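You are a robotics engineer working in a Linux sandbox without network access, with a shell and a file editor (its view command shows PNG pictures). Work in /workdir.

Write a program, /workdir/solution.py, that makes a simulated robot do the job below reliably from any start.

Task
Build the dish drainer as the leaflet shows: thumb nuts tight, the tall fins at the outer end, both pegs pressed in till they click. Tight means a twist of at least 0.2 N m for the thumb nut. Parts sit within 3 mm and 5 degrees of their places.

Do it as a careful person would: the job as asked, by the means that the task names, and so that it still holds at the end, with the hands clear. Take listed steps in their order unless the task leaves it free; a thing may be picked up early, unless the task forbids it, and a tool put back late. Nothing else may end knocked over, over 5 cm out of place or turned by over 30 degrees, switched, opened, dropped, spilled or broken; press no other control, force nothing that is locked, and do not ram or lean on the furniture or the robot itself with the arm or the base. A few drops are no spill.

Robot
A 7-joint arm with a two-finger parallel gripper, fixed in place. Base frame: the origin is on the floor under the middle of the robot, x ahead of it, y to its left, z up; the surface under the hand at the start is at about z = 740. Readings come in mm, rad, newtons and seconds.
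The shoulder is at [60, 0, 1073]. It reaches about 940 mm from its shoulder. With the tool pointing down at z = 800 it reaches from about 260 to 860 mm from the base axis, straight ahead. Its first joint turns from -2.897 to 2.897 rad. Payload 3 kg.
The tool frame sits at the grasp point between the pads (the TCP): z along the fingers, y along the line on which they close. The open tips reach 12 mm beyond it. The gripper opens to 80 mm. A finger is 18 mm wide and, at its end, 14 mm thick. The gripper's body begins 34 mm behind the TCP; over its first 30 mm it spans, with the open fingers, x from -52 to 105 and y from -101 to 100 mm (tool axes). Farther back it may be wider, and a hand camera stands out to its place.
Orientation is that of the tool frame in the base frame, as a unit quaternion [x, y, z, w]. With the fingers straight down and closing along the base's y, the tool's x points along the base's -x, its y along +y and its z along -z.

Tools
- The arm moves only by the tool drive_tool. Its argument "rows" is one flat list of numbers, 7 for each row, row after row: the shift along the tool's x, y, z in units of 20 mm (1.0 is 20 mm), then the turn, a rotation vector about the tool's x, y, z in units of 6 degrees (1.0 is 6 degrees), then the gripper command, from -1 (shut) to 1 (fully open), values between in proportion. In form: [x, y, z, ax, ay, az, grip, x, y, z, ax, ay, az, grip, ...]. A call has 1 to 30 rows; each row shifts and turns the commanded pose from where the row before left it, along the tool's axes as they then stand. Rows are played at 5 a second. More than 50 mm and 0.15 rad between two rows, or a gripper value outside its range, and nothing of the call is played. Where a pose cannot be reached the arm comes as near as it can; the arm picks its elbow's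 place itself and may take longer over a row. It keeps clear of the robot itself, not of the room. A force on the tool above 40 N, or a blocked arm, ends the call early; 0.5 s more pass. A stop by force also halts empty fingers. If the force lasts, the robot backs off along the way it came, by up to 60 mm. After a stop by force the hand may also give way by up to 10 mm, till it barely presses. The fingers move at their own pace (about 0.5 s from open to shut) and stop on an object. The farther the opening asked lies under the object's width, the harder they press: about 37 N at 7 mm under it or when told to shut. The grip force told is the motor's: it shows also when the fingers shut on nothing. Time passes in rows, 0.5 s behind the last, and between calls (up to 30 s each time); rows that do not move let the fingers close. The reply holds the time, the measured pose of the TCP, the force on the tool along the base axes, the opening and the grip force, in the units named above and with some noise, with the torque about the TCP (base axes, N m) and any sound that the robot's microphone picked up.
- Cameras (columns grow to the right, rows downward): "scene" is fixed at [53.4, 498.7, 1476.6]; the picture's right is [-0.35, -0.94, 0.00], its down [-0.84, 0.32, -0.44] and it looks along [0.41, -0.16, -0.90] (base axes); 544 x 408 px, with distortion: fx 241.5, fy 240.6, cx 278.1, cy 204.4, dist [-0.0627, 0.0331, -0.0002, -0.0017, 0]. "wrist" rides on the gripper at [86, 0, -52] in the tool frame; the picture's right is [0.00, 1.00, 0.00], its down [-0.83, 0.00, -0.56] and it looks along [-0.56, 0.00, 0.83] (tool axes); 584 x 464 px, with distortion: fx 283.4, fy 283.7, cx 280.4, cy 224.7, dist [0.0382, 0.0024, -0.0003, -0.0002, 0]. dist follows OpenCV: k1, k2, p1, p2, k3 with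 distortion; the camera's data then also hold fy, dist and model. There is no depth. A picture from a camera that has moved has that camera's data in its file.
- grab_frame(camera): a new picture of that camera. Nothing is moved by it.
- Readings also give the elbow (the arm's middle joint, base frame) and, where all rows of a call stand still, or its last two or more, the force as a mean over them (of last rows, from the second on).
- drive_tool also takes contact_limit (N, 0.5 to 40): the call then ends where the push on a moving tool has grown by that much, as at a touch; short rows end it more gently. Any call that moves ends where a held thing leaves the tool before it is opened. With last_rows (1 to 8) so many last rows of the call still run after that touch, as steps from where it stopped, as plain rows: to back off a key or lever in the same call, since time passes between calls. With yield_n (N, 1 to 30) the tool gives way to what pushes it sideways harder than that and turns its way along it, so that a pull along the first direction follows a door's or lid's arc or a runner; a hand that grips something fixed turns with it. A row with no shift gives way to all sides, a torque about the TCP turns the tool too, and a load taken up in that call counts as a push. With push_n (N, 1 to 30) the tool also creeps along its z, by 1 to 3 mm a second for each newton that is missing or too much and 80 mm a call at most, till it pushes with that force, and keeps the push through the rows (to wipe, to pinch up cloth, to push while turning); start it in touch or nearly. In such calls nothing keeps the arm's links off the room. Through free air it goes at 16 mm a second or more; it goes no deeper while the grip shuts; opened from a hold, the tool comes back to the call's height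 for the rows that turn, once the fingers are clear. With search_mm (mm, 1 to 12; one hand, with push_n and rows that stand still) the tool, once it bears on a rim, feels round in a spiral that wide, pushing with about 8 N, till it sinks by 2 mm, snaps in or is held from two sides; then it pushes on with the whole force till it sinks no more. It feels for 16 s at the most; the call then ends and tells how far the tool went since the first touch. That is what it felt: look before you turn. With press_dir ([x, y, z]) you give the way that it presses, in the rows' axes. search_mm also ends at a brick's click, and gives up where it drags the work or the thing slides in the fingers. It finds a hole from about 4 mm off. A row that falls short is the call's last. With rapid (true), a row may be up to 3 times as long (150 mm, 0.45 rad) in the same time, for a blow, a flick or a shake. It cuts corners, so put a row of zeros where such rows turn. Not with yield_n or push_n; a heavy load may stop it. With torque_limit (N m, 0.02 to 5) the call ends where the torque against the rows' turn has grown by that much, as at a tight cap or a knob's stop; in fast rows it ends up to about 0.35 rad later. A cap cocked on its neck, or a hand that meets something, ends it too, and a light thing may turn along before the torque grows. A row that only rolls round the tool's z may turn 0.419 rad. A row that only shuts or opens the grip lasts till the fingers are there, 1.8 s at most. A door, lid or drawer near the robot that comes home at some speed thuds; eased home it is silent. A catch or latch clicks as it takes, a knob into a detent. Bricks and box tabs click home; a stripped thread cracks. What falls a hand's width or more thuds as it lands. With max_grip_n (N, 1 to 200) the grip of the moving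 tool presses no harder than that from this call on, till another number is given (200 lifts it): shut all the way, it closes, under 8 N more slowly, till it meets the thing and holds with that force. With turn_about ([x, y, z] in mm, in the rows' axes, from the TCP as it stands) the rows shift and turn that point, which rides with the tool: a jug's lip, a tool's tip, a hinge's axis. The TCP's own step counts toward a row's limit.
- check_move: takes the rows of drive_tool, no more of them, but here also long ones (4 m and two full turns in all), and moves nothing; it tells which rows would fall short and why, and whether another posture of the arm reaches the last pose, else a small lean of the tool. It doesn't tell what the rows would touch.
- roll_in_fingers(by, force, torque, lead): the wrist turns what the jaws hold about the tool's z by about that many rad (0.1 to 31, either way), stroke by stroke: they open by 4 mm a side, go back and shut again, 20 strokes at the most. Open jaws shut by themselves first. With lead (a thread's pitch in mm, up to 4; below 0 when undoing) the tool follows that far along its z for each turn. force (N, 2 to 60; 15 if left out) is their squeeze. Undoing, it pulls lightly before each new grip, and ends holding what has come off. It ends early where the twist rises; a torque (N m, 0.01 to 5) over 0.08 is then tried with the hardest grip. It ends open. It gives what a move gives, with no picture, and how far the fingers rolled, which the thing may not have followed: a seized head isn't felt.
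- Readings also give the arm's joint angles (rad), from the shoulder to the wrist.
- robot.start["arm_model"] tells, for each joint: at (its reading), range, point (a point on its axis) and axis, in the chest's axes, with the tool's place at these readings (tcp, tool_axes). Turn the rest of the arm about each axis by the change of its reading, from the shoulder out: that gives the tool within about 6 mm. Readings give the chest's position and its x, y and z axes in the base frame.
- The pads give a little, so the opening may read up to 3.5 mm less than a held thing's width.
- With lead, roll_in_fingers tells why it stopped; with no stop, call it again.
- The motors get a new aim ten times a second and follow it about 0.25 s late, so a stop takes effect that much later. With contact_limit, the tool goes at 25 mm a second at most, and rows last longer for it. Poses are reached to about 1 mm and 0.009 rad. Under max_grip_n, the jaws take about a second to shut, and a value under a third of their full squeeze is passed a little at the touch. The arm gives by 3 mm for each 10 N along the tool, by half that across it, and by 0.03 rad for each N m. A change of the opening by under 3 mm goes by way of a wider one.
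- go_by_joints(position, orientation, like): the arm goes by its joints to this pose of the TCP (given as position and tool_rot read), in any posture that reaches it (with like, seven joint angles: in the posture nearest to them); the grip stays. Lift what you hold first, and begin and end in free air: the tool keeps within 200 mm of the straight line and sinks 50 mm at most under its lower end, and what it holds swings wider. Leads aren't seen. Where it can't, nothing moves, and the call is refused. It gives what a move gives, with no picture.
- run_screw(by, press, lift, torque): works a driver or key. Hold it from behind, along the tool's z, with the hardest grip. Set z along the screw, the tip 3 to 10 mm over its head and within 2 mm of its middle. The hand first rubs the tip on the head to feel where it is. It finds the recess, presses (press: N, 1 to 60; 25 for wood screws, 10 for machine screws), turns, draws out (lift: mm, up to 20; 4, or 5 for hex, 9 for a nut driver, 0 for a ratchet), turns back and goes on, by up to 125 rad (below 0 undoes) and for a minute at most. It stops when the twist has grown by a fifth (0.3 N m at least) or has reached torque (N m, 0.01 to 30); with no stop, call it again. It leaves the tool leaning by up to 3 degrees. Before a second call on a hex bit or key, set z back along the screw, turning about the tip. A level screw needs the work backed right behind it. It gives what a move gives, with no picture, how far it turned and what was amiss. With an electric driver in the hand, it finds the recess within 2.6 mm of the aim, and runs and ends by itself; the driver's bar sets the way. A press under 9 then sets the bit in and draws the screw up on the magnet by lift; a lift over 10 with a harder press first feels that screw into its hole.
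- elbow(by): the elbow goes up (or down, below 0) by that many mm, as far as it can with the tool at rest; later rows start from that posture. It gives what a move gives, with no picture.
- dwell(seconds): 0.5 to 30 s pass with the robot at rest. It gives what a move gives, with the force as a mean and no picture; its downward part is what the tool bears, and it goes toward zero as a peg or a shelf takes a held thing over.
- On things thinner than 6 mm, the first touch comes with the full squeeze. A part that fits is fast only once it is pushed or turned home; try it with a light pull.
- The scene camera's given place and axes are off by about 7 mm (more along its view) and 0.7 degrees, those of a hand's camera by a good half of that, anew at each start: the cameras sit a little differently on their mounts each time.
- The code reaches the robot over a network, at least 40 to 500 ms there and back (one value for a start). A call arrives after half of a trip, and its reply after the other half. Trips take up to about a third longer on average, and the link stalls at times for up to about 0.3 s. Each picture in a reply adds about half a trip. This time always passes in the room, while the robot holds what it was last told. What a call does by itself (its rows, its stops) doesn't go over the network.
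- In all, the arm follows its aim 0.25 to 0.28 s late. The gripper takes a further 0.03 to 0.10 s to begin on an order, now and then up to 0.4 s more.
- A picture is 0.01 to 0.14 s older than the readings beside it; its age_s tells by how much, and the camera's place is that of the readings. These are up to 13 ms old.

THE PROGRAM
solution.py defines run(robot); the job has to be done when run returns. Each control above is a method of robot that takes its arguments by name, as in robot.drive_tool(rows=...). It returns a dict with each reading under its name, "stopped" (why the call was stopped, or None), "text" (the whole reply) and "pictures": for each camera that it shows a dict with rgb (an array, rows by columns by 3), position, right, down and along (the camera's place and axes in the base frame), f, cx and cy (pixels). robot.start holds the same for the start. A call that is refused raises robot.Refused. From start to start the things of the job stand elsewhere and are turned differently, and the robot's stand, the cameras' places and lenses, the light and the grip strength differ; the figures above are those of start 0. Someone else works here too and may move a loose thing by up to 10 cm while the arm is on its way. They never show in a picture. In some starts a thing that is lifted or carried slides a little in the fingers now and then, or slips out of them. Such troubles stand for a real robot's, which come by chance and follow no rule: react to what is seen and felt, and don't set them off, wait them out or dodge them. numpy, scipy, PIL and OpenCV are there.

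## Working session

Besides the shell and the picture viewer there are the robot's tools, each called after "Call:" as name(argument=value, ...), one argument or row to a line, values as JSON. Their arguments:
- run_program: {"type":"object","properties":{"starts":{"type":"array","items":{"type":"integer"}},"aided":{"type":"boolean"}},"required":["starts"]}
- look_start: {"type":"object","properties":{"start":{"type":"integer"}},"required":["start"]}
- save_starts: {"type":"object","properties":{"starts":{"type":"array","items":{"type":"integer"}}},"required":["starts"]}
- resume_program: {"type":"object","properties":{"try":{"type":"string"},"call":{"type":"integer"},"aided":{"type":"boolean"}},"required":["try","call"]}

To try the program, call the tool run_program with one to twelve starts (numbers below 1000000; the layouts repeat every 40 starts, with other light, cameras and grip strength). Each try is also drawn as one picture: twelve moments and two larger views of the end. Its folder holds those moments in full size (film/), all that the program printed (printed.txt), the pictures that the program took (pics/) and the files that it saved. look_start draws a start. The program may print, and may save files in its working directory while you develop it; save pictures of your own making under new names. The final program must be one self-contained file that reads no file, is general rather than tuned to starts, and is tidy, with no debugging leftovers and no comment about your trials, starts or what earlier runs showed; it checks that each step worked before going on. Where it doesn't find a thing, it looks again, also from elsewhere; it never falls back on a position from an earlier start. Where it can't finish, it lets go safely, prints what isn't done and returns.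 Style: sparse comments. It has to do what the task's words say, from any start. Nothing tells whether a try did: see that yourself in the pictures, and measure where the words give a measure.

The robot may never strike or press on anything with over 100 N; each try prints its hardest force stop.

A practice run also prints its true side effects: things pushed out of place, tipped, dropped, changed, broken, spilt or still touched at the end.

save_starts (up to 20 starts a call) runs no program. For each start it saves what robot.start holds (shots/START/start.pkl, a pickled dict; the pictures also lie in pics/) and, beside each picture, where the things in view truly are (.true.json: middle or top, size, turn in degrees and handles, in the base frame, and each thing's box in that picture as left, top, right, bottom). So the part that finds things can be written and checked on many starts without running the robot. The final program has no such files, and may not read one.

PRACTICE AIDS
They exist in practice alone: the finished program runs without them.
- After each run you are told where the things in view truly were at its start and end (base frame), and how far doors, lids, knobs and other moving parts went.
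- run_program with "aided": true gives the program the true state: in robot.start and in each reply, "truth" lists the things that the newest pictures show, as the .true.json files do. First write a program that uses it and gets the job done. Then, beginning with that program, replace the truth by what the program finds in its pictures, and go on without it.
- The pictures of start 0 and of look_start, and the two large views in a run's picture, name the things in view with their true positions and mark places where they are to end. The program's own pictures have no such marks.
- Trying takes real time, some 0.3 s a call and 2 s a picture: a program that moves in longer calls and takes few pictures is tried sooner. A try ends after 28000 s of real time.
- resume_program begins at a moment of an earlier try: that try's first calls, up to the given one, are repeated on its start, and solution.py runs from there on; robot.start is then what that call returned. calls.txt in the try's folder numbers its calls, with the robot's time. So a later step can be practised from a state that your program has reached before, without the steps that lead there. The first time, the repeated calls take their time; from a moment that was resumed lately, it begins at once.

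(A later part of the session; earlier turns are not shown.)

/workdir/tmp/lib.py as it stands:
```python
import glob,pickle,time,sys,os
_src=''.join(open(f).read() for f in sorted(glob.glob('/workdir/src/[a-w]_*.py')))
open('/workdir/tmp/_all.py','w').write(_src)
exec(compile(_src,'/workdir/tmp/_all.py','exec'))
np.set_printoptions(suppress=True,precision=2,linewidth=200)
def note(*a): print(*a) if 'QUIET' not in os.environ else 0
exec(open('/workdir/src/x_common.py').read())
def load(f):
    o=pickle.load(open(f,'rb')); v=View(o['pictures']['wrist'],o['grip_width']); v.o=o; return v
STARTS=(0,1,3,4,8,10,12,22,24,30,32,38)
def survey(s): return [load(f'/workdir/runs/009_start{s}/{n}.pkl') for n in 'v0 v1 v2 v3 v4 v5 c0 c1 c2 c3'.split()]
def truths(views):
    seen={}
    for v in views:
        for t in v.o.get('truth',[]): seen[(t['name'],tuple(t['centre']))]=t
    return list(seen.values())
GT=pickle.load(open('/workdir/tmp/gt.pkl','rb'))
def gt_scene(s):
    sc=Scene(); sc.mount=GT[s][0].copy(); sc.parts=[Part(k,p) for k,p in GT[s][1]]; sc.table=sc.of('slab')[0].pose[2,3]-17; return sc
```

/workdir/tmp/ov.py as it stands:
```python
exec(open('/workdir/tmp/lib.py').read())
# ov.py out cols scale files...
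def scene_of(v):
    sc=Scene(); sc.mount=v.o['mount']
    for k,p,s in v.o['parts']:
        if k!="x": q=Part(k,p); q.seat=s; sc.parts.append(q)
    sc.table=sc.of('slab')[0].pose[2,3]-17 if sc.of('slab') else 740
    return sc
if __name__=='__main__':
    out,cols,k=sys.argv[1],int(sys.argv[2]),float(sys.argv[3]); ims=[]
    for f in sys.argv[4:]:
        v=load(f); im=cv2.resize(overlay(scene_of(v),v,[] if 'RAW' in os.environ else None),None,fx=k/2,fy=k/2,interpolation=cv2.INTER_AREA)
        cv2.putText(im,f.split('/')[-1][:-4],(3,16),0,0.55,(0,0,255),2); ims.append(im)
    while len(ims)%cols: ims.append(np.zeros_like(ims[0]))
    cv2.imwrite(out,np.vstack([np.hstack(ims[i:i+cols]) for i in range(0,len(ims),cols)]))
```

```bash
cd /workdir; sed -n 331,600p src/h_job.py; cat src/x_common.py src/y_dev.py build.py tmp/ed.py
```

```text
        for offset in offsets:
            if self.held.kind == 'rail' and not self.is_on_rim(stop):
                break
            self.arm.rise(4, step=4)
            self.arm.go(shifted(self.tool_for(stop, self.height_over(stop)), offset))
            if self.lower(stop):
                return True
        return False

    def push_down(self, stop, rows, **options):
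        down = [float(value) for value in -self.arm.aim[2, :3]]
        self.arm.play([np.zeros(6)] * rows, press_dir=down, **options)
        note('  search' if 'search_mm' in options else '  push')  #dbg
        return self.is_down(stop)

    def work_in(self, stop, scale):
        kind = self.held.kind
        if kind in ('peg', 'divider'):
            return self.tap_around(stop, scale * TAPS)
        if kind == 'rail' and self.tap_around(stop, 0.6 * scale * TAPS[:6]):
            return True
        for _ in range(2):
            if kind == 'rail' and not self.is_on_rim(stop) and self.push_down(stop, 20, push_n=10, yield_n=2):
                return True
            if self.push_down(stop, 5, push_n=8, search_mm=3):
                return True
            if self.is_on_rim(stop):
                break
        return False

    def slide_in(self, stop):
        """Lowers the held part at a stop, feeling for the opening if it catches."""
        for scale in (1.0, 1.4, 1.8):
            self.travel(self.tool_for(stop, stop.engage + 28))
            view = self.look()
            self.measure_held(view)
            if stop.base:
                self.measure(stop.base, view)
            for height in (14, 8, 4):
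                self.arm.go(self.tool_for(stop, stop.engage + height), step=6, turn=2)
                self.check_hold()
            if self.lower(stop) or self.lower(stop) or stop.engage and self.work_in(stop, scale):
                return
            self.arm.rise(stop.engage + 20 - self.height_over(stop), step=5)
            self.check_hold()
        raise Setback(f'the {self.held.kind} did not go in')

    def press(self):
        arm = self.arm
        arm.heard = ''
        for _ in range(16):
            arm.rise(-1.3, step=0.7)
            note('  press', arm.force[2], arm.heard)  #dbg
            if 'snap' in arm.heard or 'click' in arm.heard:
                return
            self.check_hold()
            if arm.force[2] > 26:
                break
        arm.rise(30, step=3)
        raise Setback('the peg did not click')

    def set_down(self, stop):
        part = self.held
        note('  to', stop.base and stop.base.kind, stop.place(stop.pose)[:3, 3].round(), 'up', stop.pose[2, :3].round(1), 'tool', to_polar(self.tool_for(stop))[3:].round())  #dbg
        self.slide_in(stop)
        if stop.final and part.kind == 'peg':
            self.press()
        self.let_go(release(part.kind, self.grip, stop), stop)
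        part.pose, part.stray = stop.place(stop.rest), True
        if stop.base is None and stop.rest is not stop.pose:
            self.forget(part)

    def put_aside(self):
        """Sets the held part down anywhere, best where it stands upright."""
        part = self.held
        stops = relay_stops(Room(self.scene, part), part.kind)
        for stop in stops:
            stop.cost += 10 * (1 - stop.rest[2, 2])
        _, stop = Planner(self.scene, part, stops).best_stop(inv(self.in_hand), self.grip, 0)
        if stop is None:
            raise Failed(f'there is no room to put the {part.kind} down')
        self.set_down(stop)

    def bring(self, parts, stops):
        """Takes one of the parts to one of the stops or a relay further; returns the part if it is there."""
        planners = [Planner(self.scene, part, stops) for part in parts]
        for relays in range(4):
            options = [(*planner.best_grip(part.pose, relays), part, planner)
                       for part, planner in zip(parts, planners)]
            _, grip, pose, part, planner = min(options, key=lambda option: option[0])
            if grip:
                part.pose = pose
                stop = planner.best_stop(grip.pose, grip, relays)[1]
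                note('plan', relays) if relays else 0  #dbg
                self.pick(part, grip)
                self.set_down(stop)
                return None if relays else part
        raise NoWay(f'no way was found to pick up the {parts[0].kind}')


class Job(Hand):
    """The steps of the leaflet."""

    def open_steps(self):
        return [(kind, seat) for kind, seat in STEPS if not any(part.seat is seat for part in self.scene.parts)]

    def move_holder(self, fin):
        """Brings the holder to where a fin that lies flat can be stood up on its rim."""
        scene, stops = self.scene, []
        holder, = scene.of('holder')
        home = holder.pose
        for stop in relay_stops(Room(scene, holder), 'holder'):
            if stop.pose[2, 2] > 0.99:
                holder.pose = stop.pose
                planner = Planner(scene, fin, rim_stops(holder, fin.kind))
                stop.cost = min(grip.cost + planner.best_stop(grip.pose, grip, 0)[0]
                                for grip in planner.grips if grip.width > 60)
                stops.append(stop)
        holder.pose = home
        note('move holder', sorted(round(min(s.cost, 99)) for s in stops)[:5])  #dbg
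        self.holder_moved = bool(self.bring([holder], stops))

    def stroke(self, start, span, limit, sink=0.0):
        """Turns the nut by one stroke and goes back; tells if the twist reached the limit."""
        arm, light = self.arm, limit == SNUG
        arm.jaws(0, 9 if light else 200)
        if abs(arm.width - 24.8) > 2.5:
            raise Setback('the nut is not on its stud')
        free = arm.roll(span if light else min(span, 60), 20 if light else 3, sink, torque_limit=limit)
        reached = not free and 'torque grew' in arm.stopped
        note('  stroke', limit, '%.0f' % (to_polar(start)[3] - to_polar(arm.pose)[3]), arm.width, arm.force, arm.torque[2], (arm.stopped or '')[8:50])  #dbg
        arm.jaws(34)
        arm.roll(to_polar(arm.aim)[3] - to_polar(start)[3], 23.9)
        arm.go(start)
        return reached

    def screw(self, nut):
        """Runs a nut down its stud, twists it firmly, and tests that it is tight."""
        arm = self.arm
        stud = to_polar(nut.pose @ frame(z=16) @ HAND_DOWN)[:3]
        low, high = Room(self.scene, nut).sweep(from_polar(*stud, 0))
        start, span = from_polar(*stud, high), high - low
        arm.opening = 36
        self.travel(shifted(start, 45 * UP))
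        for height in (25, 12):
            arm.go(shifted(start, height * UP), step=10)
        arm.go(start, step=3, contact_limit=6)
        note('  sweep', low, high, (arm.pose - start)[:3, 3], arm.stopped)  #dbg
        try:
            for turned in np.arange(0, 3200, span):
                if self.stroke(start, span, SNUG, THREAD_PITCH * span / 360 + (turned < 300)):
                    self.stroke(start, span, FIRM)
                    self.stroke(start, span, FIRM)
                    if self.stroke(start, span, TIGHT):
                        return
            raise Setback('a nut did not get tight')
        except Setback:
            self.forget(nut)
            raise
        finally:
            self.let_go(36)

    def is_seated(self, part, views):
        scene, seat = self.scene, self.slab.pose @ part.seat
        scene.fit(part, views, seat, (1, 1, 1, 0.3, 3 if part.kind in FIN_HEIGHTS else 0.3, 0.3), (6, 4, 3, 2))
        shift, turn = norm(part.middle - carry(seat, part.shape.middle)), norm(untwist(inv(seat) @ part.pose)[3:])
        likeness = scene.likeness(part, views)
        note('  sits', part.kind, untwist(inv(seat) @ part.pose).round(1), '%.2f' % likeness)  #dbg
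        part.pose = seat
        if part.kind == 'holder' and scene.is_reversed(part, views):
            return False
        return shift < 2.7 and turn < 4.5 and likeness > 0.35

    def check(self, part, views):
        """Makes sure that a part is in its seat, if in doubt from close by; else its step is open again."""
        if self.is_seated(part, views):
            return True
        views = self.look_over(part.middle, 230)
        self.scene.settle(self.slab, views, 1, 0.3)
        self.follow_slab()
        if self.is_seated(part, views):
            return True
        note('  WARN not seated', part.kind)  #dbg
        self.forget(part)
        return False

    def make_way(self, part):
        """Changes things so that a part for which no plan was found can be brought to its seat."""
        if self.forget_what_is_gone(self.look_over(part.middle)):
            return
        graspable = Planner(self.scene, part, []).can_grip(part.pose)
        if graspable and part.kind in FIN_HEIGHTS and self.scene.loose('holder') and not self.holder_moved:
            self.move_holder(part)
        else:
            self.drag(part)

    def attempt(self, kind, seat):
        if self.held:
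            self.put_aside()
        self.find_all()
        loose = self.scene.loose(kind)
        parts = [part for part in loose if part.stray] or loose
        if self.misses > 2 and parts[0].stray:
            return self.drag(parts[0])
        try:
            part = self.bring(parts, seat_stops(self.slab, kind, seat))
        except NoWay:
            return self.make_way(parts[0])
        if part:
            part.seat = seat
            if kind == 'nut':
                self.screw(part)
            view = self.look()
            with contextlib.suppress(Setback):
                self.measure(self.slab, view)
            self.check(part, [view])

    def install(self, kind, seat):
        self.misses, self.holder_moved = 0, False
        for _ in range(16):
            try:
                self.attempt(kind, seat)
            except Setback as setback:
                print(f'Trying again: {setback}.')
                note('  SETBACK', setback)  #dbg
            if any(part.seat is seat for part in self.scene.parts):
                return
        raise Failed(f'the {kind} could not be put in its place')

    def inspect(self):
        """Looks the drainer over once more for parts that have been pushed out of place."""
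        views = [view for x in (-60, 120) for view in self.look_over(carry(self.slab.pose, (x, 0, 45)))]
        self.scene.settle(self.slab, views, 2, 1)
        self.follow_slab()
        for part in list(self.scene.parts):
            if part.seat is not None and part.kind not in ('rail', 'nut', 'peg'):
                self.check(part, self.scene.best_views(part, views, 3))

    def give_up(self):
        with contextlib.suppress(Failed, Setback):
            if self.held:
                self.put_aside()
        if self.held:
            self.arm.rise(self.scene.table - self.arm.pose[2, 3], step=4, contact_limit=4)
            self.let_go(self.grip.opening)


def run(robot):
    robot = Spy(robot)  #dbg
    grips.cache_clear()
    job = Job(robot)
    try:
        job.survey()
        for _ in range(3):
            for kind, seat in job.open_steps():
                job.install(kind, seat)
            job.inspect()
            if not job.open_steps():
                print('The drainer is built.')
                return
    except (Failed, Setback, robot.Refused) as trouble:
        print(f'Stopped: {trouble}.')
        job.give_up()
    print('Not done:', ', '.join(kind for kind, _ in job.open_steps()))
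KINDS={'drainer slab':'slab','notched rail':'rail','tall plate fin':'tall fin','short plate fin':'short fin','cutlery holder':'holder','cutlery divider':'divider','drying peg':'peg','thumb nut':'nut','peg holder':'stand','fin holder':'rack'}
def true_parts(things):
    out=[]
    for t in things:
        k=KINDS.get(t['name'])
        if k: out.append(Part(k,frame(t['centre'][0],t['centre'][1],t['foot_top_z'][0]+(17 if k=='slab' else 0),t.get('yaw',0))))
    return out
def overlay(scene,view,parts=None,k=2):
    im=cv2.resize(view.rgb[:,:,::-1].astype(np.uint8),None,fx=k,fy=k,interpolation=cv2.INTER_CUBIC)
    for part in (scene.parts if parts is None else parts):
        _,px,n=scene.outline(part,view)
        if not len(px): continue
        off,st=view.nearest_edges(px,n,2)
        for p,o,s in zip(px,off,st):
            cv2.circle(im,tuple(int(a) for a in np.round((p*k+(k-1)/2)*16)),10*k,(0,255,0) if abs(o)<1 and s>2.5 else (255,0,255),-1,cv2.LINE_AA,4)
    return im[::-1,::-1].copy()
import pickle,traceback,time
np.set_printoptions(suppress=True,precision=1,linewidth=200)
SPY=None
def note(*a): print('%4.0f'%(SPY.last['time_s'] if SPY else 0),*[round(float(x),2) if isinstance(x,(float,np.floating)) else x for x in a],file=LOG,flush=True)
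LOG=open('log.txt','w') if 'lib' not in globals().get('__mode__','') else None
class Spy:
    def __init__(s,robot):
        global SPY; SPY=s
        s.r=robot; s.start=robot.start; s.Refused=robot.Refused; s.n=0; s.last=robot.start; s.truth=robot.start.get('truth',[])
    def __getattr__(s,name):
        f=getattr(s.r,name)
        def call(**kw):
            o=f(**kw); s.n+=1
            if 'position' in o: s.last=o
            if 'truth' in o: s.truth=o['truth']
            if o.get('stopped') and not any(w in o['stopped'] for w in('as much as was asked','torque grew','left the tool','it sank')): note('  WARN STOP',name,{k:v for k,v in kw.items() if k!='rows'},o['stopped'][:160],o['force'])
            if o.get('heard'): note('  HEARD',o['heard'])
            s.reply=o
            return o
        return call
_look=Hand.look
def look(self):
    v=_look(self); r=self.arm.robot; n=r.n
    o={**r.last,**r.reply,'mount':self.scene.mount,'tint':self.scene.tint,'parts':[(p.kind,p.pose,p.seat) for p in self.scene.parts],'held':self.scene.parts.index(self.held) if self.held else None}
    pickle.dump(o,open('p%04d.pkl'%n,'wb')); note('  [p%04d]'%n)
    return v
Hand.look=look
_run=run
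def run(robot):
    try: _run(robot)
    except Exception: note(traceback.format_exc()); print(traceback.format_exc()[-600:])
    note('END')
import sys,glob,re
# build.py -> final; build.py dev [tail.py] -> with logging
src=''.join(open(f).read() for f in sorted(glob.glob('/workdir/src/[a-w]_*.py')))
if len(sys.argv)>1:
    src+=open('/workdir/src/x_common.py').read()+open('/workdir/src/y_dev.py').read()
    if len(sys.argv)>2: src+=open(sys.argv[2]).read()
else: src=''.join(l for l in src.splitlines(True) if '#dbg' not in l)
open('/workdir/solution.py','w').write(src.rstrip()+'\n')
compile(src,'solution.py','exec')
def sub(p,a,b,c=1):
    p='/workdir/src/'+p+('' if p.endswith('.py') else '.py'); s=open(p).read(); assert a in s,(p,a); open(p,'w').write(s.replace(a,b) if c==0 else s.replace(a,b,c))
def cut(p,a,b,new):
    p='/workdir/src/'+p+('' if p.endswith('.py') else '.py'); s=open(p).read(); i=s.index(a); j=s.index(b,i) if b else len(s); open(p,'w').write(s[:i]+new+s[j:])
```

```bash
cd /workdir; cp -r src tmp/src_v4; ls runs | tail -8; cat tmp/ins.py; python3 tmp/ins.py 027 2>&1 | tail -30; python3 - <<'E'
import pickle,glob
s=set()
for f in sorted(glob.glob('shots/*/start.pkl')):
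    d=pickle.load(open(f,'rb'));p=d['pictures']['wrist']; s.add((p['rgb'].shape,round(p['f']),round(p['cy'])))
print(sorted(s))
E
```

```text
027_start106
027_start107
027_start108
027_start109
027_start110
027_start111
027_start112
027_start113
import sys,glob,re,collections
nums=lambda s:[float(x) for x in re.findall(r'-?\d+\.?\d*',s)]
C=collections.defaultdict(collections.Counter); V='-v' in sys.argv
for d in sorted(sum([glob.glob('/workdir/runs/%s*'%a) for a in sys.argv[1:] if a!='-v'],[])):
    try: L=open(d+'/log.txt').read().splitlines()
    except: continue
    kind=None; seq=[]; on=False
    for l in L+['0 pick x']:
        if ' pick ' in l:
            if seq and on:
                C[kind][''.join(s[0] for s in seq)]+=1
                if len(seq)>2 and V: print(d[-11:],kind,' '.join(s[1] for s in seq)[:230])
            kind=l.split('pick ')[1].split(' [')[0]; seq=[]; on=False
        if ' to slab' in l: on=True
        if 'down [' in l: v=nums(l.split('down')[1]); seq.append(('d','(%.1f %.1f %.1f)'%tuple(v[:3])))
        if ' search' in l: seq.append(('S','S'))
        if 'LOST' in l: seq.append(('L','L'))
for k in C: print(k,dict(C[k]))
rail {'d': 16, 'dd': 2, 'ddd': 3, 'dddd': 1}
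nut {'d': 33, 'ddSd': 6, 'L': 3, 'dd': 3}
tall fin {'d': 16, 'dd': 6, 'ddSd': 7, 'ddSdSdddSd': 1}
short fin {'d': 19, 'dd': 5, 'ddSd': 7, 'ddSdSd': 1}
holder {'d': 5, 'ddSd': 2, 'dd': 1, 'ddSdSdddSddddddd': 1}
divider {'d': 3, 'ddddd': 2, 'dddd': 1, 'ddddddddddddddddddddddddddddd': 1, 'ddddddd': 1}
peg {'d': 14, 'ddd': 1, 'dddd': 1}
[((464, 584, 3), 283, 225)]
```

```bash
cd /workdir; cat tmp/sm.py; cat tmp/fa.py; ls runs/027* | head -30
```

```text
import sys,glob,re
nums=lambda s:[float(x) for x in re.findall(r'-?\d+\.?\d*',s)]
for d in sorted(sum([glob.glob('/workdir/runs/%s*'%a) for a in sys.argv[1:]],[])):
    try: L=open(d+'/log.txt').read().splitlines()
    except: print(d,'no log'); continue
    print('==',d.split('/')[-1],L[-1].strip())
    cur=''; n=0; pic=''; rec=False
    for i,l in enumerate(L):
        w=l.split()
        if '[p' in l: pic=w[1][3:6]
        if ' pick ' in l: cur=' '.join(w[2:4]).split('[')[0][:7]; n=0
        bad=any(k in l for k in('GONE','LOST','travel','Error','File "','WARN','FAILED','move holder',' rack ' if i>35 else '@@')) or ('HEARD' in l and 'snap' not in l and 'thud' not in l)
        if 'SETBACK' in l and 'slipped' not in l and 'moved' not in l: bad=True
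        if 'LOST' in l: l=('drop ' if 'DROPPED' in ''.join(L[i-3:i]) else 'SLIP ')+l[l.index('['):l.index(']')+1]; l=w[0]+' '+l
        if 'fallen' in l and 'fallen' not in ''.join(L[i+1:i+6]): bad=True
        if ' to ' in l and 'slab' not in l: bad=True
        if 'found' in l and i>35: bad=True
        if 'down [' in l: n+=1; bad=n==5
        if 'sits' in l:
            v=nums(l.split('[')[1]); bad=max(map(abs,v[:6]))>2.4 or v[6]<0.5
        if 'in hand' in l and 'in hand' not in L[i-1] and i+1<len(L):
            a,b=nums(l.split('hand')[1]),nums(L[i+1].split('hand')[1]); 
            if b[0]>a[0]+0.1 or max(a[0],b[0])<0.45: bad=True; l=l.split('[')[0]+' ->'+L[i+1].split('hand')[1]
        if '  slab [' in l: v=nums(l.split('[')[1]); bad=max(map(abs,v[:2]))>1.5 or v[3]<0.6
        if 'seen' in l: v=nums(l.split('seen')[1]); bad=v[0]<0.55 or max(map(abs,v[1:]))>3
        if bad: print('  ',cur,pic,re.sub(r'\.(?=[ \]])','',re.sub(' +',' ',l)).replace('-0 ','0 ')[:130])
import os; os.environ['QUIET']='1'
__name__='x'; exec(open('/workdir/tmp/ov.py').read())
import re
nums=lambda s:[float(x) for x in re.findall(r'-?\d+\.?\d*',s)]
R=[]
for d in sorted(glob.glob('/workdir/runs/02[47]_*')):
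    L=open(d+'/log.txt').read().splitlines(); cur=''; out=[]
    for i,l in enumerate(L):
        if ' pick ' in l: cur=l.split()[2]
        if 'to slab' in l and cur in('tall','short') and i+6<len(L) and '[p' in L[i+1] and 'down' in L[i+5]:
            v=load(d+'/'+L[i+1].split('[')[1][:5]+'.pkl'); sc=scene_of(v); slab=sc.of('slab')[0]
            sc.fit(slab,[v],slab.pose,np.array([0.4,0.4,0.02,0.01,0.01,0.15]))
            offs=[]
            for p in sc.parts:
                if p.seat is not None: p.pose=slab.pose@p.seat
            for r in sc.of('rail'):
                s=r.pose; sc.fit(r,[v],s,(1,1,0.1,0.01,0.01,0.3)); offs.append(untwist(inv(s)@r.pose)[:2])
            dn=np.array(nums(L[i+5].split('[')[1])[:3]); dn[:2]=dn[:2]@slab.pose[:2,:2]
            lean=abs(nums(L[i].split('up')[1])[0])>0.04
            R.append([lean,*offs[0],*offs[1],*dn]); out.append('%s(%.1f %.1f|%.1f %.1f %.0f)'%('L' if lean else '',offs[0][0],offs[1][0],*dn))
    print(d[-3:],' '.join(out))
pickle.dump(np.array(R),open('/workdir/tmp/fa.pkl','wb'))
runs/027_start102:
calls.txt
film
film.png
log.txt
p0003.pkl
p0005.pkl
p0007.pkl
p0009.pkl
p0011.pkl
p0013.pkl
p0016.pkl
p0018.pkl
p0020.pkl
p0022.pkl
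p0024.pkl
p0027.pkl
p0029.pkl
p0031.pkl
p0033.pkl
p0035.pkl
p0037.pkl
p0039.pkl
p0041.pkl
p0044.pkl
p0046.pkl
p0048.pkl
p0050.pkl
p0052.pkl
p0054.pkl
```

```bash
cd /workdir; python3 tmp/ins.py 027 024 -v 2>&1 | cut -c1-260 | tail -70; python3 - <<'E'
import pickle,numpy as np
np.set_printoptions(suppress=True,precision=2,linewidth=200)
R=pickle.load(open('/workdir/tmp/fa.pkl','rb')); print(R.shape)
# lean, r0x r0y r1x r1y dx dy dz
for lean in (0,1):
    S=R[R[:,0]==lean]
    ex=S[:,5]-(S[:,1]+S[:,3])/2; ey=S[:,6]-(S[:,2]+S[:,4])/2
    ok=S[:,7]<3.5; st=(S[:,7]>5)&(S[:,7]<14); hi=S[:,7]>14
    print(lean,len(S),ok.sum(),st.sum(),hi.sum())
    print(' ok  dx',np.percentile(S[ok,5],[5,25,50,75,95]),'ex',np.percentile(ex[ok],[5,25,50,75,95]))
    print(' stuck10', np.c_[S[st,5],ex[st],S[st,1]-S[st,3],S[st,7]].round(1).tolist())
    print(' stuck21', np.c_[S[hi,6],ey[hi],S[hi,2]-S[hi,4],S[hi,7]].round(1).tolist())
E
```

```text
024_start81 nut (1.0 0.7 4.1) (1.0 0.7 4.1) S (-0.2 0.4 0.3)
024_start82 divider (0.8 -0.4 78.0) (0.9 -0.2 77.9) (0.4 0.1 78.1) (1.1 -0.7 77.5) (1.9 2.0 0.1)
024_start83 short fin (0.5 0.2 4.7) (0.9 -0.1 4.3) S (0.8 0.2 -1.2)
024_start83 short fin (0.6 0.3 6.4) (0.3 0.1 4.7) S (1.7 2.0 -2.2)
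024_start83 short fin (1.3 -0.2 4.9) (0.9 -0.2 4.7) S (1.0 0.8 -2.9)
024_start84 rail (0.8 1.3 32.1) (0.8 1.1 32.0) (0.9 0.2 0.2)
024_start84 nut (0.6 0.8 3.5) (0.7 0.9 3.3) S (0.6 -0.8 -0.1)
024_start84 nut (0.3 1.1 4.3) (0.4 1.1 4.2) S (-0.8 0.5 -0.0)
024_start84 tall fin (1.2 1.1 8.1) (1.1 2.0 7.5) S (0.5 2.0 1.4)
024_start84 tall fin (-0.4 -0.2 15.5) (-0.5 0.1 7.1) S (-0.1 -0.4 0.2)
024_start86 rail (1.0 -0.1 32.0) (1.0 -0.3 31.9) (0.9 -0.2 32.3) (0.6 -0.2 32.3) (1.1 0.3 32.0) (0.0 -0.6 32.2) (1.0 -0.2 12.6) S (-0.1 -1.2 0.4)
024_start86 peg (0.7 -0.0 5.6) (0.7 0.2 2.1) (-0.6 0.3 11.0) (0.6 -1.6 9.7) (1.0 0.7 10.7) (-1.1 0.1 10.7) (0.5 -0.5 10.4) (-0.5 1.2 11.1) (-1.0 -1.1 5.3) (1.8 0.3 11.0) (-1.3 0.4 11.2) (1.9 -1.9 11.4) (1.0 1.7 10.9) (-1.4 -0.6 11.0) (-0.0 -0.2 1
024_start86 peg (1.1 -0.4 6.6) (1.1 0.3 6.2) (-0.8 0.5 0.8)
024_start88 rail (0.2 0.7 31.3) (0.3 0.7 9.7) S (-3.2 -4.3 -0.1)
024_start88 tall fin (1.6 1.0 14.7) (1.6 1.8 4.1) S (3.9 5.4 1.4)
024_start88 short fin (-1.0 0.0 6.2) (-0.9 0.3 6.0) S (0.3 0.3 -3.0)
024_start89 rail (-0.1 -0.1 31.7) (0.0 -0.0 31.2) (0.2 -0.1 0.1)
024_start89 tall fin (-0.0 -0.0 8.3) (-0.0 0.1 8.1) S (-0.1 0.1 0.3)
024_start89 tall fin (0.4 0.4 8.0) (0.1 0.2 6.3) S (0.8 -1.5 1.1)
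024_start89 short fin (0.2 -0.6 7.1) (0.5 -0.4 6.7) S (0.5 0.5 -2.7)
024_start89 holder (0.2 -0.8 8.5) (0.4 -0.5 8.3) S (1.7 1.2 -0.6)
024_start89 divider (0.1 0.2 78.8) (0.3 0.1 78.8) (-1.1 0.8 78.8) (0.0 0.2 1.0)
024_start89 peg (-0.5 0.3 6.6) (-0.1 0.1 5.7) (-0.8 0.9 1.1)
024_start90 short fin (-0.2 0.5 6.5) (-0.3 0.7 6.1) S (-1.7 -1.4 -2.0)
024_start90 divider (-0.3 0.0 78.9) (-0.3 0.0 78.9) (-0.5 0.1 1.2)
024_start91 rail (0.7 0.1 32.3) (0.4 0.1 32.2) (0.3 1.7 33.5) (0.7 -0.6 31.7) (0.9 0.3 32.1) (-1.1 -0.0 0.6)
024_start91 divider (0.3 -0.8 78.4) (0.5 -0.8 78.7) (-0.1 0.0 1.0)
27_start103 nut (0.5 1.5 4.2) (0.2 1.3 4.1) S (0.3 0.4 0.6)
27_start104 nut (0.5 0.6 4.0) (0.5 0.5 3.8) S (-8.0 -6.2 -0.3)
27_start105 nut (-0.5 -0.1 4.3) (-0.2 0.0 3.5) S (-0.2 -1.9 0.2)
27_start105 tall fin (0.8 -0.5 10.6) (0.9 -0.7 10.7) S (0.4 -0.4 0.8)
27_start105 short fin (0.0 1.7 16.6) (0.0 1.6 16.5) S (-0.7 0.6 -1.4)
27_start105 holder (-0.2 0.4 7.9) (-0.8 0.5 7.0) S (-0.2 -0.4 -0.2)
27_start106 short fin (0.5 0.8 5.9) (0.3 1.0 5.8) S (-0.5 2.5 -2.9)
27_start106 divider (-0.5 -0.4 78.4) (-0.4 -0.3 78.4) (-0.8 -0.2 78.2) (0.2 -0.8 78.4) (0.0 0.3 0.8)
27_start107 divider (1.1 1.3 78.3) (1.1 0.9 78.4) (0.3 1.5 78.2) (-0.2 -0.5 0.5)
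27_start108 peg (0.6 -1.1 6.3) (0.7 -1.1 6.3) (0.4 0.4 1.5)
27_start109 rail (0.7 0.6 27.1) (0.5 0.7 23.7) (0.6 0.7 -0.6)
27_start109 rail (0.3 -0.3 27.3) (-0.2 -0.3 26.1) (-0.2 -0.5 -0.2)
27_start109 tall fin (0.8 -0.0 10.0) (0.8 0.1 10.1) S (-1.7 -3.0 5.4) S (-0.4 -3.9 4.9) (1.0 -0.1 12.0) (0.8 0.3 10.9) S (0.9 4.9 1.8)
27_start109 tall fin (0.9 0.1 9.7) (1.3 0.6 9.5) S (0.7 -2.1 0.9)
27_start109 tall fin (0.2 -0.5 18.2) (0.6 0.1 9.9) S (-1.0 3.4 0.3)
27_start109 short fin (-0.0 -0.1 6.9) (0.4 -0.4 6.8) S (0.6 -1.1 0.8)
27_start109 short fin (0.8 -0.0 12.2) (0.7 0.1 11.8) S (1.6 0.3 4.4) S (0.5 -0.3 -2.0)
27_start109 short fin (0.0 -0.3 6.2) (0.1 -0.2 6.1) S (0.2 -0.7 -1.2)
27_start110 tall fin (-0.9 0.0 10.0) (-0.9 0.0 10.0) S (1.3 2.3 -0.0)
27_start110 holder (-0.1 1.0 8.2) (-0.3 0.7 8.1) S (-0.3 3.3 4.7) S (-1.4 3.0 3.9) (-0.0 -0.8 11.0) (-0.3 -0.9 11.1) S (-1.8 1.9 10.3) (-0.3 0.3 6.1) (-0.7 -0.9 6.2) (-0.5 1.2 6.0) (-0.9 0.8 6.0) (0.4 0.3 6.0) (0.4 0.3 6.0)
27_start111 rail (1.1 -1.1 32.3) (0.9 -1.1 32.1) (-0.5 0.7 32.4) (0.2 -0.2 0.5)
27_start111 nut (-0.2 1.2 5.2) (-0.5 1.2 5.5) S (0.1 0.4 0.1)
27_start111 nut (1.4 -0.5 4.3) (1.7 0.1 3.8) S (1.5 0.6 -0.2)
27_start111 tall fin (-0.1 0.8 7.6) (0.0 1.1 6.3) S (2.0 0.2 -1.9)
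27_start111 tall fin (0.0 -0.3 9.8) (0.2 -0.1 9.8) S (0.5 0.2 -0.0)
27_start111 divider (0.0 -0.5 78.2) (0.2 -0.5 78.0) (-0.6 -0.0 77.9) (1.0 -1.8 77.8) (0.4 1.0 77.7) (0.1 -0.7 77.8) (0.9 -1.2 77.7) (-1.5 1.3 77.6) (-1.5 -2.5 77.6) (2.0 1.2 77.4) (-2.5 0.1 77.4) (0.8 -1.2 77.4) (0.5 2.4 77.4) (-2.2 -1.0 77.3) (-0.2 
27_start112 rail (-0.2 -0.6 10.4) (-0.4 -0.4 6.6) (-0.1 -0.4 0.2)
27_start112 nut (0.2 0.7 3.9) (0.4 0.6 3.5) S (0.2 0.2 -0.1)
27_start112 short fin (-0.2 0.7 5.8) (-0.5 0.0 5.6) S (-0.2 -0.8 -1.1)
27_start112 short fin (0.2 0.5 6.4) (0.4 -0.2 5.7) S (-0.5 0.5 -4.2)
27_start112 short fin (0.4 0.9 16.1) (0.1 0.8 15.9) S (-0.4 0.1 -2.4)
27_start112 divider (-0.1 0.3 78.0) (-0.3 0.2 78.0) (0.4 0.3 78.0) (0.1 -1.5 77.6) (0.4 1.4 77.9) (-0.9 -0.2 77.9) (0.1 -0.4 0.8)
27_start112 peg (-1.0 -0.1 6.5) (-0.8 -0.1 6.5) (-0.9 0.5 6.5) (0.4 -0.5 1.1)
27_start113 tall fin (0.7 -0.4 10.4) (0.7 -0.3 10.4) S (0.6 0.2 0.4)
27_start113 holder (0.5 0.4 8.5) (0.9 0.8 7.4) S (1.8 3.1 -0.1)
27_start113 divider (0.7 0.5 78.0) (0.8 0.6 78.0) (-0.2 0.3 78.0) (0.5 -1.6 77.9) (0.1 0.4 0.5)
rail {'dd': 5, 'ddSd': 2, 'd': 27, 'ddd': 5, 'dddddddSd': 1, 'dddddd': 1, 'dddd': 1}
nut {'d': 65, 'dd': 8, 'ddSd': 9, 'L': 3}
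tall fin {'dd': 11, 'd': 36, 'ddSd': 12, 'ddSdSdddSd': 1}
short fin {'d': 41, 'ddSd': 13, 'dd': 11, 'ddSdSd': 1}
holder {'d': 14, 'ddSd': 3, 'dd': 1, 'ddSdSdddSddddddd': 1}
divider {'d': 9, 'ddddd': 3, 'dddd': 2, 'ddd': 2, 'ddddddddddddddddddddddddddddd': 1, 'ddddddd': 1}
peg {'dd': 3, 'd': 28, 'ddddddddddddddd': 1, 'ddd': 3, 'dddd': 1}
(125, 8)
0 61 37 21 3
 ok  dx [-0.58 -0.29 -0.07  0.16  0.35] ex [-0.47 -0.01  0.39  0.65  1.03]
 stuck10 [[1.6, 1.4, 0.2, 9.9], [-0.7, -1.0, 0.2, 9.9], [0.2, 0.8, -1.6, 8.3], [-0.5, -0.1, -1.4, 9.0], [0.3, 1.1, 0.7, 8.1], [0.0, 0.9, -0.5, 8.3], [0.0, 0.6, -0.5, 8.0], [-0.3, 0.5, -0.5, 10.1], [0.3, 1.2, -0.2, 10.3], [-0.0, 0.6, -0.2, 9.6], [0.9, 1.3, -0.3, 10.6], [-0.8, -0.3, -0.2, 9.1], [0.5, 1.4, -0.4, 10.0], [0.5, 1.2, -0.3, 9.7], [-0.6, -0.1, 0.5, 10.0], [-0.8, -0.7, -0.5, 7.6], [0.3, 0.5, -0.3, 9.8], [0.5, 0.8, -0.4, 7.7], [-0.3, -0.1, -1.6, 8.7], [0.9, 1.3, -1.5, 8.1], [0.8, 1.6, 0.6, 10.4]]
 stuck21 [[-0.4, -0.8, 1.2, 15.5], [1.8, 1.9, 0.1, 14.7], [-0.2, -0.9, 1.0, 18.2]]
1 64 39 17 3
 ok  dx [-1.03 -0.75 -0.33  0.07  0.29] ex [-0.55 -0.34 -0.11  0.39  0.67]
 stuck10 [[-0.3, 0.3, -1.2, 6.4], [-0.1, 0.7, 0.4, 5.6], [0.0, 0.8, 0.5, 7.6], [0.9, 1.4, 0.7, 8.9], [-0.7, -0.7, 0.6, 6.2], [0.6, 0.7, 0.2, 7.1], [-0.6, -0.3, 0.3, 6.8], [-0.5, -0.4, 0.8, 6.5], [0.1, 0.5, -1.3, 5.4], [-0.3, 0.1, -1.3, 5.9], [0.6, -0.1, -0.2, 5.5], [-0.1, 0.0, -0.6, 7.1], [0.1, 1.1, -0.1, 6.9], [0.5, 1.5, -0.2, 12.2], [0.2, 1.2, -0.2, 6.2], [-0.7, -0.7, -1.4, 5.8], [-0.5, -0.3, -1.4, 6.4]]
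 stuck21 [[1.1, 0.5, 0.8, 16.6], [-0.5, 0.1, 0.9, 14.4], [0.4, 0.2, 0.4, 16.1]]
```

```bash
cd /workdir; python3 - <<'E'
import glob,re,collections,numpy as np
np.set_printoptions(suppress=True,precision=2,linewidth=200)
nums=lambda s:[float(x) for x in re.findall(r'-?\d+\.?\d*',s)]
D=collections.defaultdict(list); H={'tall fin':47,'short fin':31,'holder':41,'divider':51,'peg':62,'nut':8,'rail':11}
for d in glob.glob('runs/02[4-7]_*/log.txt'):
    for l in open(d):
        if ' sits ' in l:
            k=l.split('sits ')[1].split(' [')[0]; v=nums(l.split('[')[1]); h=H[k]
            s=np.linalg.norm([v[0]+np.radians(v[4])*h,v[1]-np.radians(v[3])*h,v[2]]); t=np.linalg.norm(v[3:6])
            D[k].append((max(s/3,t/5),v[6],d[5:17],v))
for k,v in D.items():
    e=np.array([x[0] for x in v]); print(k,len(e),np.percentile(e,[50,90,97,100]),'like',np.percentile([x[1] for x in v],[0,3,10,50]))
    for x in v:
        if x[0]>0.6 or x[1]<0.45: print('    ',x[2],'%.2f'%x[0],x[3])
E
grep -n "" runs/027_start109/log.txt | sed -n '/short/,$p' | head -120 | cut -c1-170
```

```text
rail 66 [0.2  0.33 0.38 0.46] like [0.86 0.9  0.92 0.94]
nut 81 [0.07 0.12 0.15 0.25] like [0.76 0.81 0.85 0.89]
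tall fin 153 [0.28 0.45 0.7  0.82] like [0.4  0.89 0.91 0.98]
     024_start90/ 0.63 [-0.3, 1.7, -0.8, -0.0, -0.0, 0.1, 0.97]
     027_start109 0.43 [-0.0, 0.8, 0.7, -0.0, -0.9, -0.1, 0.4]
     027_start109 0.74 [1.9, 1.0, -0.1, -0.0, 0.1, -0.2, 0.94]
     027_start109 0.76 [-0.5, 1.0, 0.1, -0.0, -1.9, -0.2, 0.99]
     026_start93/ 0.79 [-0.5, 2.2, -0.4, -0.0, -0.3, 0.0, 0.99]
     024_start84/ 0.67 [2.5, 0.4, 0.9, -0.0, -0.9, -0.4, 0.92]
     026_start100 0.80 [0.4, 2.3, -0.4, -0.0, 0.2, 0.2, 0.95]
     026_start100 0.67 [0.2, 2.0, 0.2, -0.0, -0.3, 0.1, 0.97]
     027_start106 0.82 [4.3, 0.6, 0.8, -0.0, -2.5, 0.5, 0.88]
short fin 164 [0.38 0.85 1.12 2.  ] like [0.23 0.45 0.79 0.88]
     027_start105 0.79 [-2.2, 0.1, 1.7, -0.1, 1.0, -0.2, 0.91]
     027_start105 0.80 [-2.4, 0.6, 1.3, 0.0, 4.0, -0.2, 0.83]
     027_start105 1.07 [-0.6, 1.6, 2.7, -0.1, 0.3, 0.2, 0.78]
     027_start105 0.97 [0.8, 1.3, 2.6, 0.0, -1.1, -0.0, 0.7]
     027_start105 0.88 [-0.2, 2.5, 0.6, -0.1, 0.2, 0.2, 0.95]
     026_start96/ 0.70 [-1.3, 1.6, 0.7, 0.0, 0.2, 0.3, 0.83]
     026_start97/ 0.89 [-1.4, 2.3, 0.2, 0.0, 0.1, -0.0, 0.8]
     027_start109 1.28 [-4.1, 1.7, 1.2, 0.0, 6.4, 0.2, 0.86]
     027_start109 2.00 [2.2, 0.5, 5.0, 0.0, 2.0, -0.1, 0.81]
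     027_start109 0.94 [-2.5, 1.0, 1.2, 0.1, 4.7, 0.0, 0.85]
     027_start109 0.98 [-2.0, 0.5, 2.7, 0.1, 4.9, -0.0, 0.91]
     027_start109 0.96 [-2.7, 1.3, 1.4, 0.1, 4.8, 0.0, 0.86]
     027_start109 1.13 [1.3, 0.6, 2.5, 0.0, 1.7, -0.1, 0.84]
     026_start93/ 0.62 [-1.5, 0.2, -0.7, 0.0, -0.4, 0.1, 0.84]
     024_start84/ 1.24 [1.3, 0.9, 0.8, 0.0, 4.1, -0.2, 0.8]
     024_start84/ 1.10 [2.1, 0.5, 1.8, 0.0, -5.5, -0.0, 0.41]
     024_start84/ 0.76 [1.3, 0.9, 0.0, -0.0, -3.8, 0.0, 0.33]
     024_start84/ 0.99 [0.4, 0.7, 2.7, -0.0, -2.6, 0.0, 0.45]
     024_start84/ 0.88 [2.1, 0.9, 0.2, 0.0, 0.7, 0.1, 0.23]
     024_start84/ 1.01 [-0.4, 0.3, 2.4, 0.0, -2.6, 0.0, 0.46]
     024_start84/ 1.22 [1.1, 0.9, 1.1, 0.0, 4.2, -0.1, 0.84]
     024_start84/ 1.12 [2.2, 0.7, 1.4, 0.0, -5.6, -0.0, 0.44]
     024_start84/ 0.77 [-1.5, 1.9, -0.4, -0.1, 0.6, -0.1, 0.88]
     027_start106 0.60 [-1.6, 1.3, 0.9, 0.1, 1.2, 0.6, 0.85]
     027_start111 0.80 [-2.6, 0.7, 0.4, -0.0, 4.0, -0.1, 0.37]
     027_start111 0.74 [-1.4, 0.8, 0.6, 0.0, 3.7, -0.1, 0.77]
holder 47 [0.31 0.58 0.82 0.9 ] like [0.59 0.62 0.69 0.77]
     024_start88/ 0.62 [-0.7, -1.5, 0.1, 0.3, 0.0, 0.1, 0.83]
     024_start86/ 0.90 [0.6, -0.3, 2.6, 0.0, 0.1, 0.2, 0.79]
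     026_start95/ 0.62 [1.0, -1.3, -0.5, 0.2, 0.1, 0.1, 0.75]
     026_start100 0.80 [0.3, -0.8, 2.2, 0.1, 0.2, 0.4, 0.72]
     024_start89/ 0.83 [0.5, 2.4, -0.0, -0.1, -0.2, -0.1, 0.76]
divider 45 [0.23 0.47 0.52 0.69] like [0.47 0.55 0.64 0.82]
     027_start105 0.69 [0.8, -1.6, 0.2, 0.3, 0.1, 0.0, 0.76]
peg 48 [0.42 0.59 0.67 0.75] like [0.81 0.87 0.89 0.94]
     024_start91/ 0.68 [-0.7, 1.3, 0.8, -0.3, -0.2, -0.0, 0.96]
     026_start80/ 0.67 [0.9, -1.1, 0.9, 0.1, 0.4, -0.0, 0.93]
     026_start97/ 0.75 [-0.4, 1.4, 1.2, -0.4, -0.1, 0.0, 0.95]
260:1034 pick short fin [339.  558.5 779.8] w 10 at [ 0.  0. 62.] tool [-34.   0.  -0.] cost 0
261:1039   [p0580]
262:1039   seen 1.00 [-0.4  0.5 -0.  -0.  -0.  -0.1]
263:1042   [p0582]
264:1042   seen 1.00 [-0.  -0.7 -0.  -0.   0.   0. ]
265:1046   width 9.6 [-0.2 -0.1  0.8] [ 0.4  0.7  0.5 -0.1  0.1  0. ] None
266:1048   to slab [464. 391. 763.] up [-0.2  0.   1. ] tool [-4.  9. -1.]
267:1052   [p0588]
268:1052   in hand 0.90 [-0.2 -0.   0.1  0.1 -0.2 -0.1]
269:1052   in hand 0.86 [-0.4 -0.   0.   0.1  0.1 -0.1]
270:1052   slab [ 0.2  0.1 -0.1] 0.98 127
271:1059   down [-0.  -0.1  6.9] [ 0.9 -0.3  0.3] in row 10: the force on the tool
272:1060   down [ 0.4 -0.4  6.8] [ 0.3  0.4 -0.3] in row 3: the force on the tool 
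273:1072   search
274:1072   down [ 0.6 -1.1  0.8] [-2.1 -2.5  1.1] in row 5: it sank and bears agai
275:1077   [p0599]
276:1077   slab [ 0.3 -0.2  0.1] 0.99 129
277:1077   sits short fin [-4.1  1.7  1.2  0.   6.4  0.2] 0.86
278:1080   [p0601]
279:1083   [p0603]
280:1086   [p0605]
281:1086   sits short fin [ 2.2  0.5  5.   0.   2.  -0.1] 0.81
282:1086   WARN not seated short fin
283:1091   [p0607]
284:1094   [p0609]
285:1097   [p0611]
286:1097   fallen short fin [469. 387. 796.] up [-0.  0. 10.] 0.82 0.65
287:1106   [p0613]
288:1109   [p0615]
289:1112   [p0617]
290:1112   fallen short fin [467. 389. 796.] up [-1.3  0.1  9.9] 0.94 0.75
291:1112 pick short fin [466.8 389.  795.7] w 10 at [ 0.  0. 62.] tool [-4. 13. -1.] cost 3
292:1119   [p0619]
293:1119   seen 0.91 [-0.4 -0.1 -0.   0.  -0.  -0.1]
294:1121   [p0621]
295:1121   seen 0.95 [-0.1  0.1 -0.  -0.  -0.   0. ]
296:1125   width 9.6 [ 2.7 -3.8  0.9] [-1.2 -1.4 -1.4  0.5  0.1 -0.1] None
297:1127   lifted False 9.3 [-0.9 -2.9 -5.5]
298:1133   SETBACK the short fin could not be picked up
299:1136   [p0630]
300:1139   [p0632]
301:1142   [p0634]
302:1142   fallen short fin [465. 390. 797.] up [-1.9 -0.   9.8] 0.92 0.73
303:1151   [p0636]
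304:1154   [p0638]
305:1157   [p0640]
306:1157   fallen short fin [464. 390. 797.] up [-1.9  0.   9.8] 0.93 0.80
307:1157 pick short fin [464.4 389.6 796.7] w 10 at [ 0.  0. 62.] tool [-4. 11. -1.] cost 2
308:1164   [p0642]
309:1164   seen 1.00 [-0.1 -0.  -0.   0.  -0.  -0. ]
310:1166   [p0644]
311:1166   seen 0.90 [ 0.1  0.1  0.   0.  -0.  -0.1]
312:1170   width 9.4 [ 0.5 -0.7 -0.1] [-0.7 -1.2 -0.8  0.2  0.1 -0.1] None
313:1173   lifted True 9.4 [ 0.4  0.4 -0.3]
314:1173   to slab [464. 391. 763.] up [-0.2  0.   1. ] tool [-4.  9. -1.]
315:1175   [p0650]
316:1175   in hand 0.74 [ 0.4  0.1  0.   0.1  0.8 -0. ]
317:1175   in hand 0.83 [ 1.   0.1 -0.6  0.   0.3  0. ]
318:1175   slab [ 0.1 -1.1 -0.1] 0.46 127
319:1180   [p0652]
320:1183   [p0654]
321:1187   [p0656]
322:1187   WARN slab relocated [498.9 344.7 765.9] 0.95
323:1187   SETBACK the slab has moved
324:1187   to None [342. 254. 740.] up [0. 0. 1.] tool [18.  0. -1.]
325:1196   [p0658]
326:1196   in hand 1.00 [-0.4  0.1 -0.1  0.1 -0.7  0. ]
327:1196   in hand 0.98 [ 0.3  0.1  0.5  0.1 -1.8  0. ]
328:1201   down [ 0.6  0.  -0. ] [-0.3  0.4  0.2] in row 6: the force on the tool 
329:1206 pick short fin [342.4 254.3 771.5] w 10 at [ 0.  0. 62.] tool [18.  0. -0.] cost 0
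330:1208   [p0667]
331:1208   seen 1.00 [ 0.6  0.5  0.   0.  -0.  -0. ]
332:1210   [p0669]
333:1210   seen 1.00 [-0.1 -0.1 -0.   0.  -0.  -0.1]
334:1214   width 9.6 [ 0.5  0.6 -0.1] [-0.4 -0.3  0.5 -0.1 -0.1 -0.2] None
335:1218   lifted True 9.6 [ 0.6 -0.8  0. ]
336:1218   to slab [460. 392. 764.] up [-0.2  0.   1. ] tool [-4.  9. -1.]
337:1221   [p0675]
338:1221   in hand 0.97 [ 0.2  0.1 -0.   0.   0.1  0.1]
339:1221   in hand 0.99 [ 0.4  0.1  0.1  0.  -0.3  0.1]
340:1221   slab [-0.1 -0.2 -0. ] 0.98 128
341:1227   down [ 0.8 -0.  12.2] [ 0.1  0.3 -0.9] in row 7: the force on the tool 
342:1228   down [ 0.7  0.1 11.8] [ 0.6  0.4 -1.3] in row 3: the force on the tool 
343:1231   search
344:1231   down [1.6 0.3 4.4] [-0.1 -0.2  0.1] in row 5: it sank and bears agai
345:1241   search
346:1241   down [ 0.5 -0.3 -2. ] [-0.6 -0.4  1.4] in row 5: it sank and bears agai
347:1247   [p0687]
348:1247   slab [ 0. -0.  0.] 0.99 126
349:1247   sits short fin [-2.5  1.   1.2  0.1  4.7  0. ] 0.85
350:1250   [p0689]
351:1253   [p0691]
352:1256   [p0693]
353:1256   sits short fin [-2.   0.5  2.7  0.1  4.9 -0. ] 0.91
354:1256   WARN not seated short fin
355:1261   [p0695]
356:1264   [p0697]
357:1267   [p0699]
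358:1267   fallen short fin [464. 388. 793.] up [-0.  0. 10.] 0.88 0.68
359:1276   [p0701]
360:1279   [p0703]
361:1282   [p0705]
362:1282   fallen short fin [463. 388. 793.] up [-0.  0. 10.] 0.85 0.67
363:1290   [p0707]
364:1293   [p0709]
365:1296   [p0711]
366:1296 drag short fin [463. 388. 793.] at [463. 388. 836.] by [ 9. -5.  0.]
367:1309   touch [0.5 1.3 0.8] [-0.3 -0.5 -0.3]
368:1310   dragged [ 8.  -3.9 -0.1] [-4.8 -0.9  5.1] None
369:1316   [p0719]
370:1319   [p0721]
371:1322   [p0723]
372:1322   fallen short fin [464. 389. 793.] up [-1.8 -0.1  9.8] 0.90 0.69
373:1331   [p0725]
374:1334   [p0727]
375:1337   [p0729]
376:1337   fallen short fin [463. 389. 793.] up [-1.8 -0.   9.8] 0.93 0.77
377:1337 pick short fin [463.3 388.7 792.5] w 10 at [ 0.  0. 62.] tool [-4. 10. -0.] cost 2
378:1344   [p0731]
379:1344   seen 0.99 [-0.2  0.2  0.   0.  -0.  -0. ]
```

```bash
cd /workdir; python3 - <<'E'
import glob,pickle
f=sorted(glob.glob('runs/027_start105/p*.pkl'))[-3]
d=pickle.load(open(f,'rb'))
for t in d['truth'][:30]: print({k:v for k,v in t.items() if k not in('box',)})
E
ls runs/027_start105 | grep -v pkl; tail -5 runs/027_start105/printed.txt; cat tmp/ov.py | head -40
```

```text
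{'name': 'drainer slab', 'centre': [435.0, 377.0, 765.0], 'size': [390.0, 160.0, 50.0], 'yaw': -50.0, 'tilt': 0, 'foot_top_z': [740.0, 790.0]}
{'name': 'notched rail', 'centre': [354.0, 404.0, 768.0], 'size': [228.0, 20.0, 22.0], 'yaw': -50.0, 'tilt': 0, 'foot_top_z': [757.0, 779.0]}
{'name': 'notched rail', 'centre': [422.0, 461.0, 768.0], 'size': [228.0, 20.0, 22.0], 'yaw': -50.0, 'tilt': 0, 'foot_top_z': [757.0, 779.0]}
{'name': 'tall plate fin', 'centre': [380.0, 443.0, 806.0], 'size': [10.0, 132.0, 95.0], 'yaw': -50.0, 'tilt': 0, 'foot_top_z': [759.0, 854.0]}
{'name': 'tall plate fin', 'centre': [362.0, 463.0, 806.0], 'size': [10.0, 132.0, 95.0], 'yaw': -50.0, 'tilt': 0, 'foot_top_z': [759.0, 854.0]}
{'name': 'tall plate fin', 'centre': [345.0, 484.0, 806.0], 'size': [10.0, 132.0, 95.0], 'yaw': -50.0, 'tilt': 0, 'foot_top_z': [759.0, 854.0]}
{'name': 'short plate fin', 'centre': [432.0, 381.0, 790.0], 'size': [10.0, 132.0, 62.0], 'yaw': -50.0, 'tilt': 0, 'foot_top_z': [759.0, 821.0]}
{'name': 'short plate fin', 'centre': [415.0, 402.0, 790.0], 'size': [10.0, 132.0, 62.0], 'yaw': -49.0, 'tilt': 0, 'foot_top_z': [759.0, 821.0]}
{'name': 'short plate fin', 'centre': [397.0, 422.0, 790.0], 'size': [10.0, 132.0, 62.0], 'yaw': -50.0, 'tilt': 0, 'foot_top_z': [759.0, 821.0]}
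{'name': 'cutlery holder', 'centre': [544.0, 307.0, 798.0], 'size': [100.0, 58.0, 82.0], 'yaw': -49.0, 'tilt': 0, 'foot_top_z': [757.0, 839.0]}
{'name': 'cutlery divider', 'centre': [544.0, 306.0, 812.0], 'size': [5.0, 50.0, 102.0], 'yaw': -49.0, 'tilt': 0, 'foot_top_z': [761.0, 863.0]}
{'name': 'thumb nut', 'centre': [356.0, 541.0, 787.0], 'size': [25.0, 25.0, 16.0], 'yaw': 12.0, 'tilt': 0, 'foot_top_z': [779.0, 794.0]}
{'name': 'thumb nut', 'centre': [422.0, 324.0, 787.0], 'size': [25.0, 25.0, 16.0], 'yaw': 39.0, 'tilt': 0, 'foot_top_z': [779.0, 794.0]}
{'name': 'thumb nut', 'centre': [287.0, 482.0, 787.0], 'size': [25.0, 25.0, 16.0], 'yaw': -2.0, 'tilt': 0, 'foot_top_z': [779.0, 794.0]}
{'name': 'thumb nut', 'centre': [490.0, 382.0, 787.0], 'size': [25.0, 25.0, 16.0], 'yaw': -58.0, 'tilt': 0, 'foot_top_z': [779.0, 794.0]}
{'name': 'drying peg', 'centre': [458.0, 285.0, 807.0], 'size': [17.0, 17.0, 124.0], 'yaw': 160.0, 'tilt': 0, 'foot_top_z': [745.0, 869.0]}
calls.txt
film
film.png
log.txt
pics
printed.txt
solution.py
Trying again: the short fin could not be picked up.
The drainer is built.
exec(open('/workdir/tmp/lib.py').read())
# ov.py out cols scale files...
def scene_of(v):
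    sc=Scene(); sc.mount=v.o['mount']
    for k,p,s in v.o['parts']:
        if k!="x": q=Part(k,p); q.seat=s; sc.parts.append(q)
    sc.table=sc.of('slab')[0].pose[2,3]-17 if sc.of('slab') else 740
    return sc
if __name__=='__main__':
    out,cols,k=sys.argv[1],int(sys.argv[2]),float(sys.argv[3]); ims=[]
    for f in sys.argv[4:]:
        v=load(f); im=cv2.resize(overlay(scene_of(v),v,[] if 'RAW' in os.environ else None),None,fx=k/2,fy=k/2,interpolation=cv2.INTER_AREA)
        cv2.putText(im,f.split('/')[-1][:-4],(3,16),0,0.55,(0,0,255),2); ims.append(im)
    while len(ims)%cols: ims.append(np.zeros_like(ims[0]))
    cv2.imwrite(out,np.vstack([np.hstack(ims[i:i+cols]) for i in range(0,len(ims),cols)]))
```

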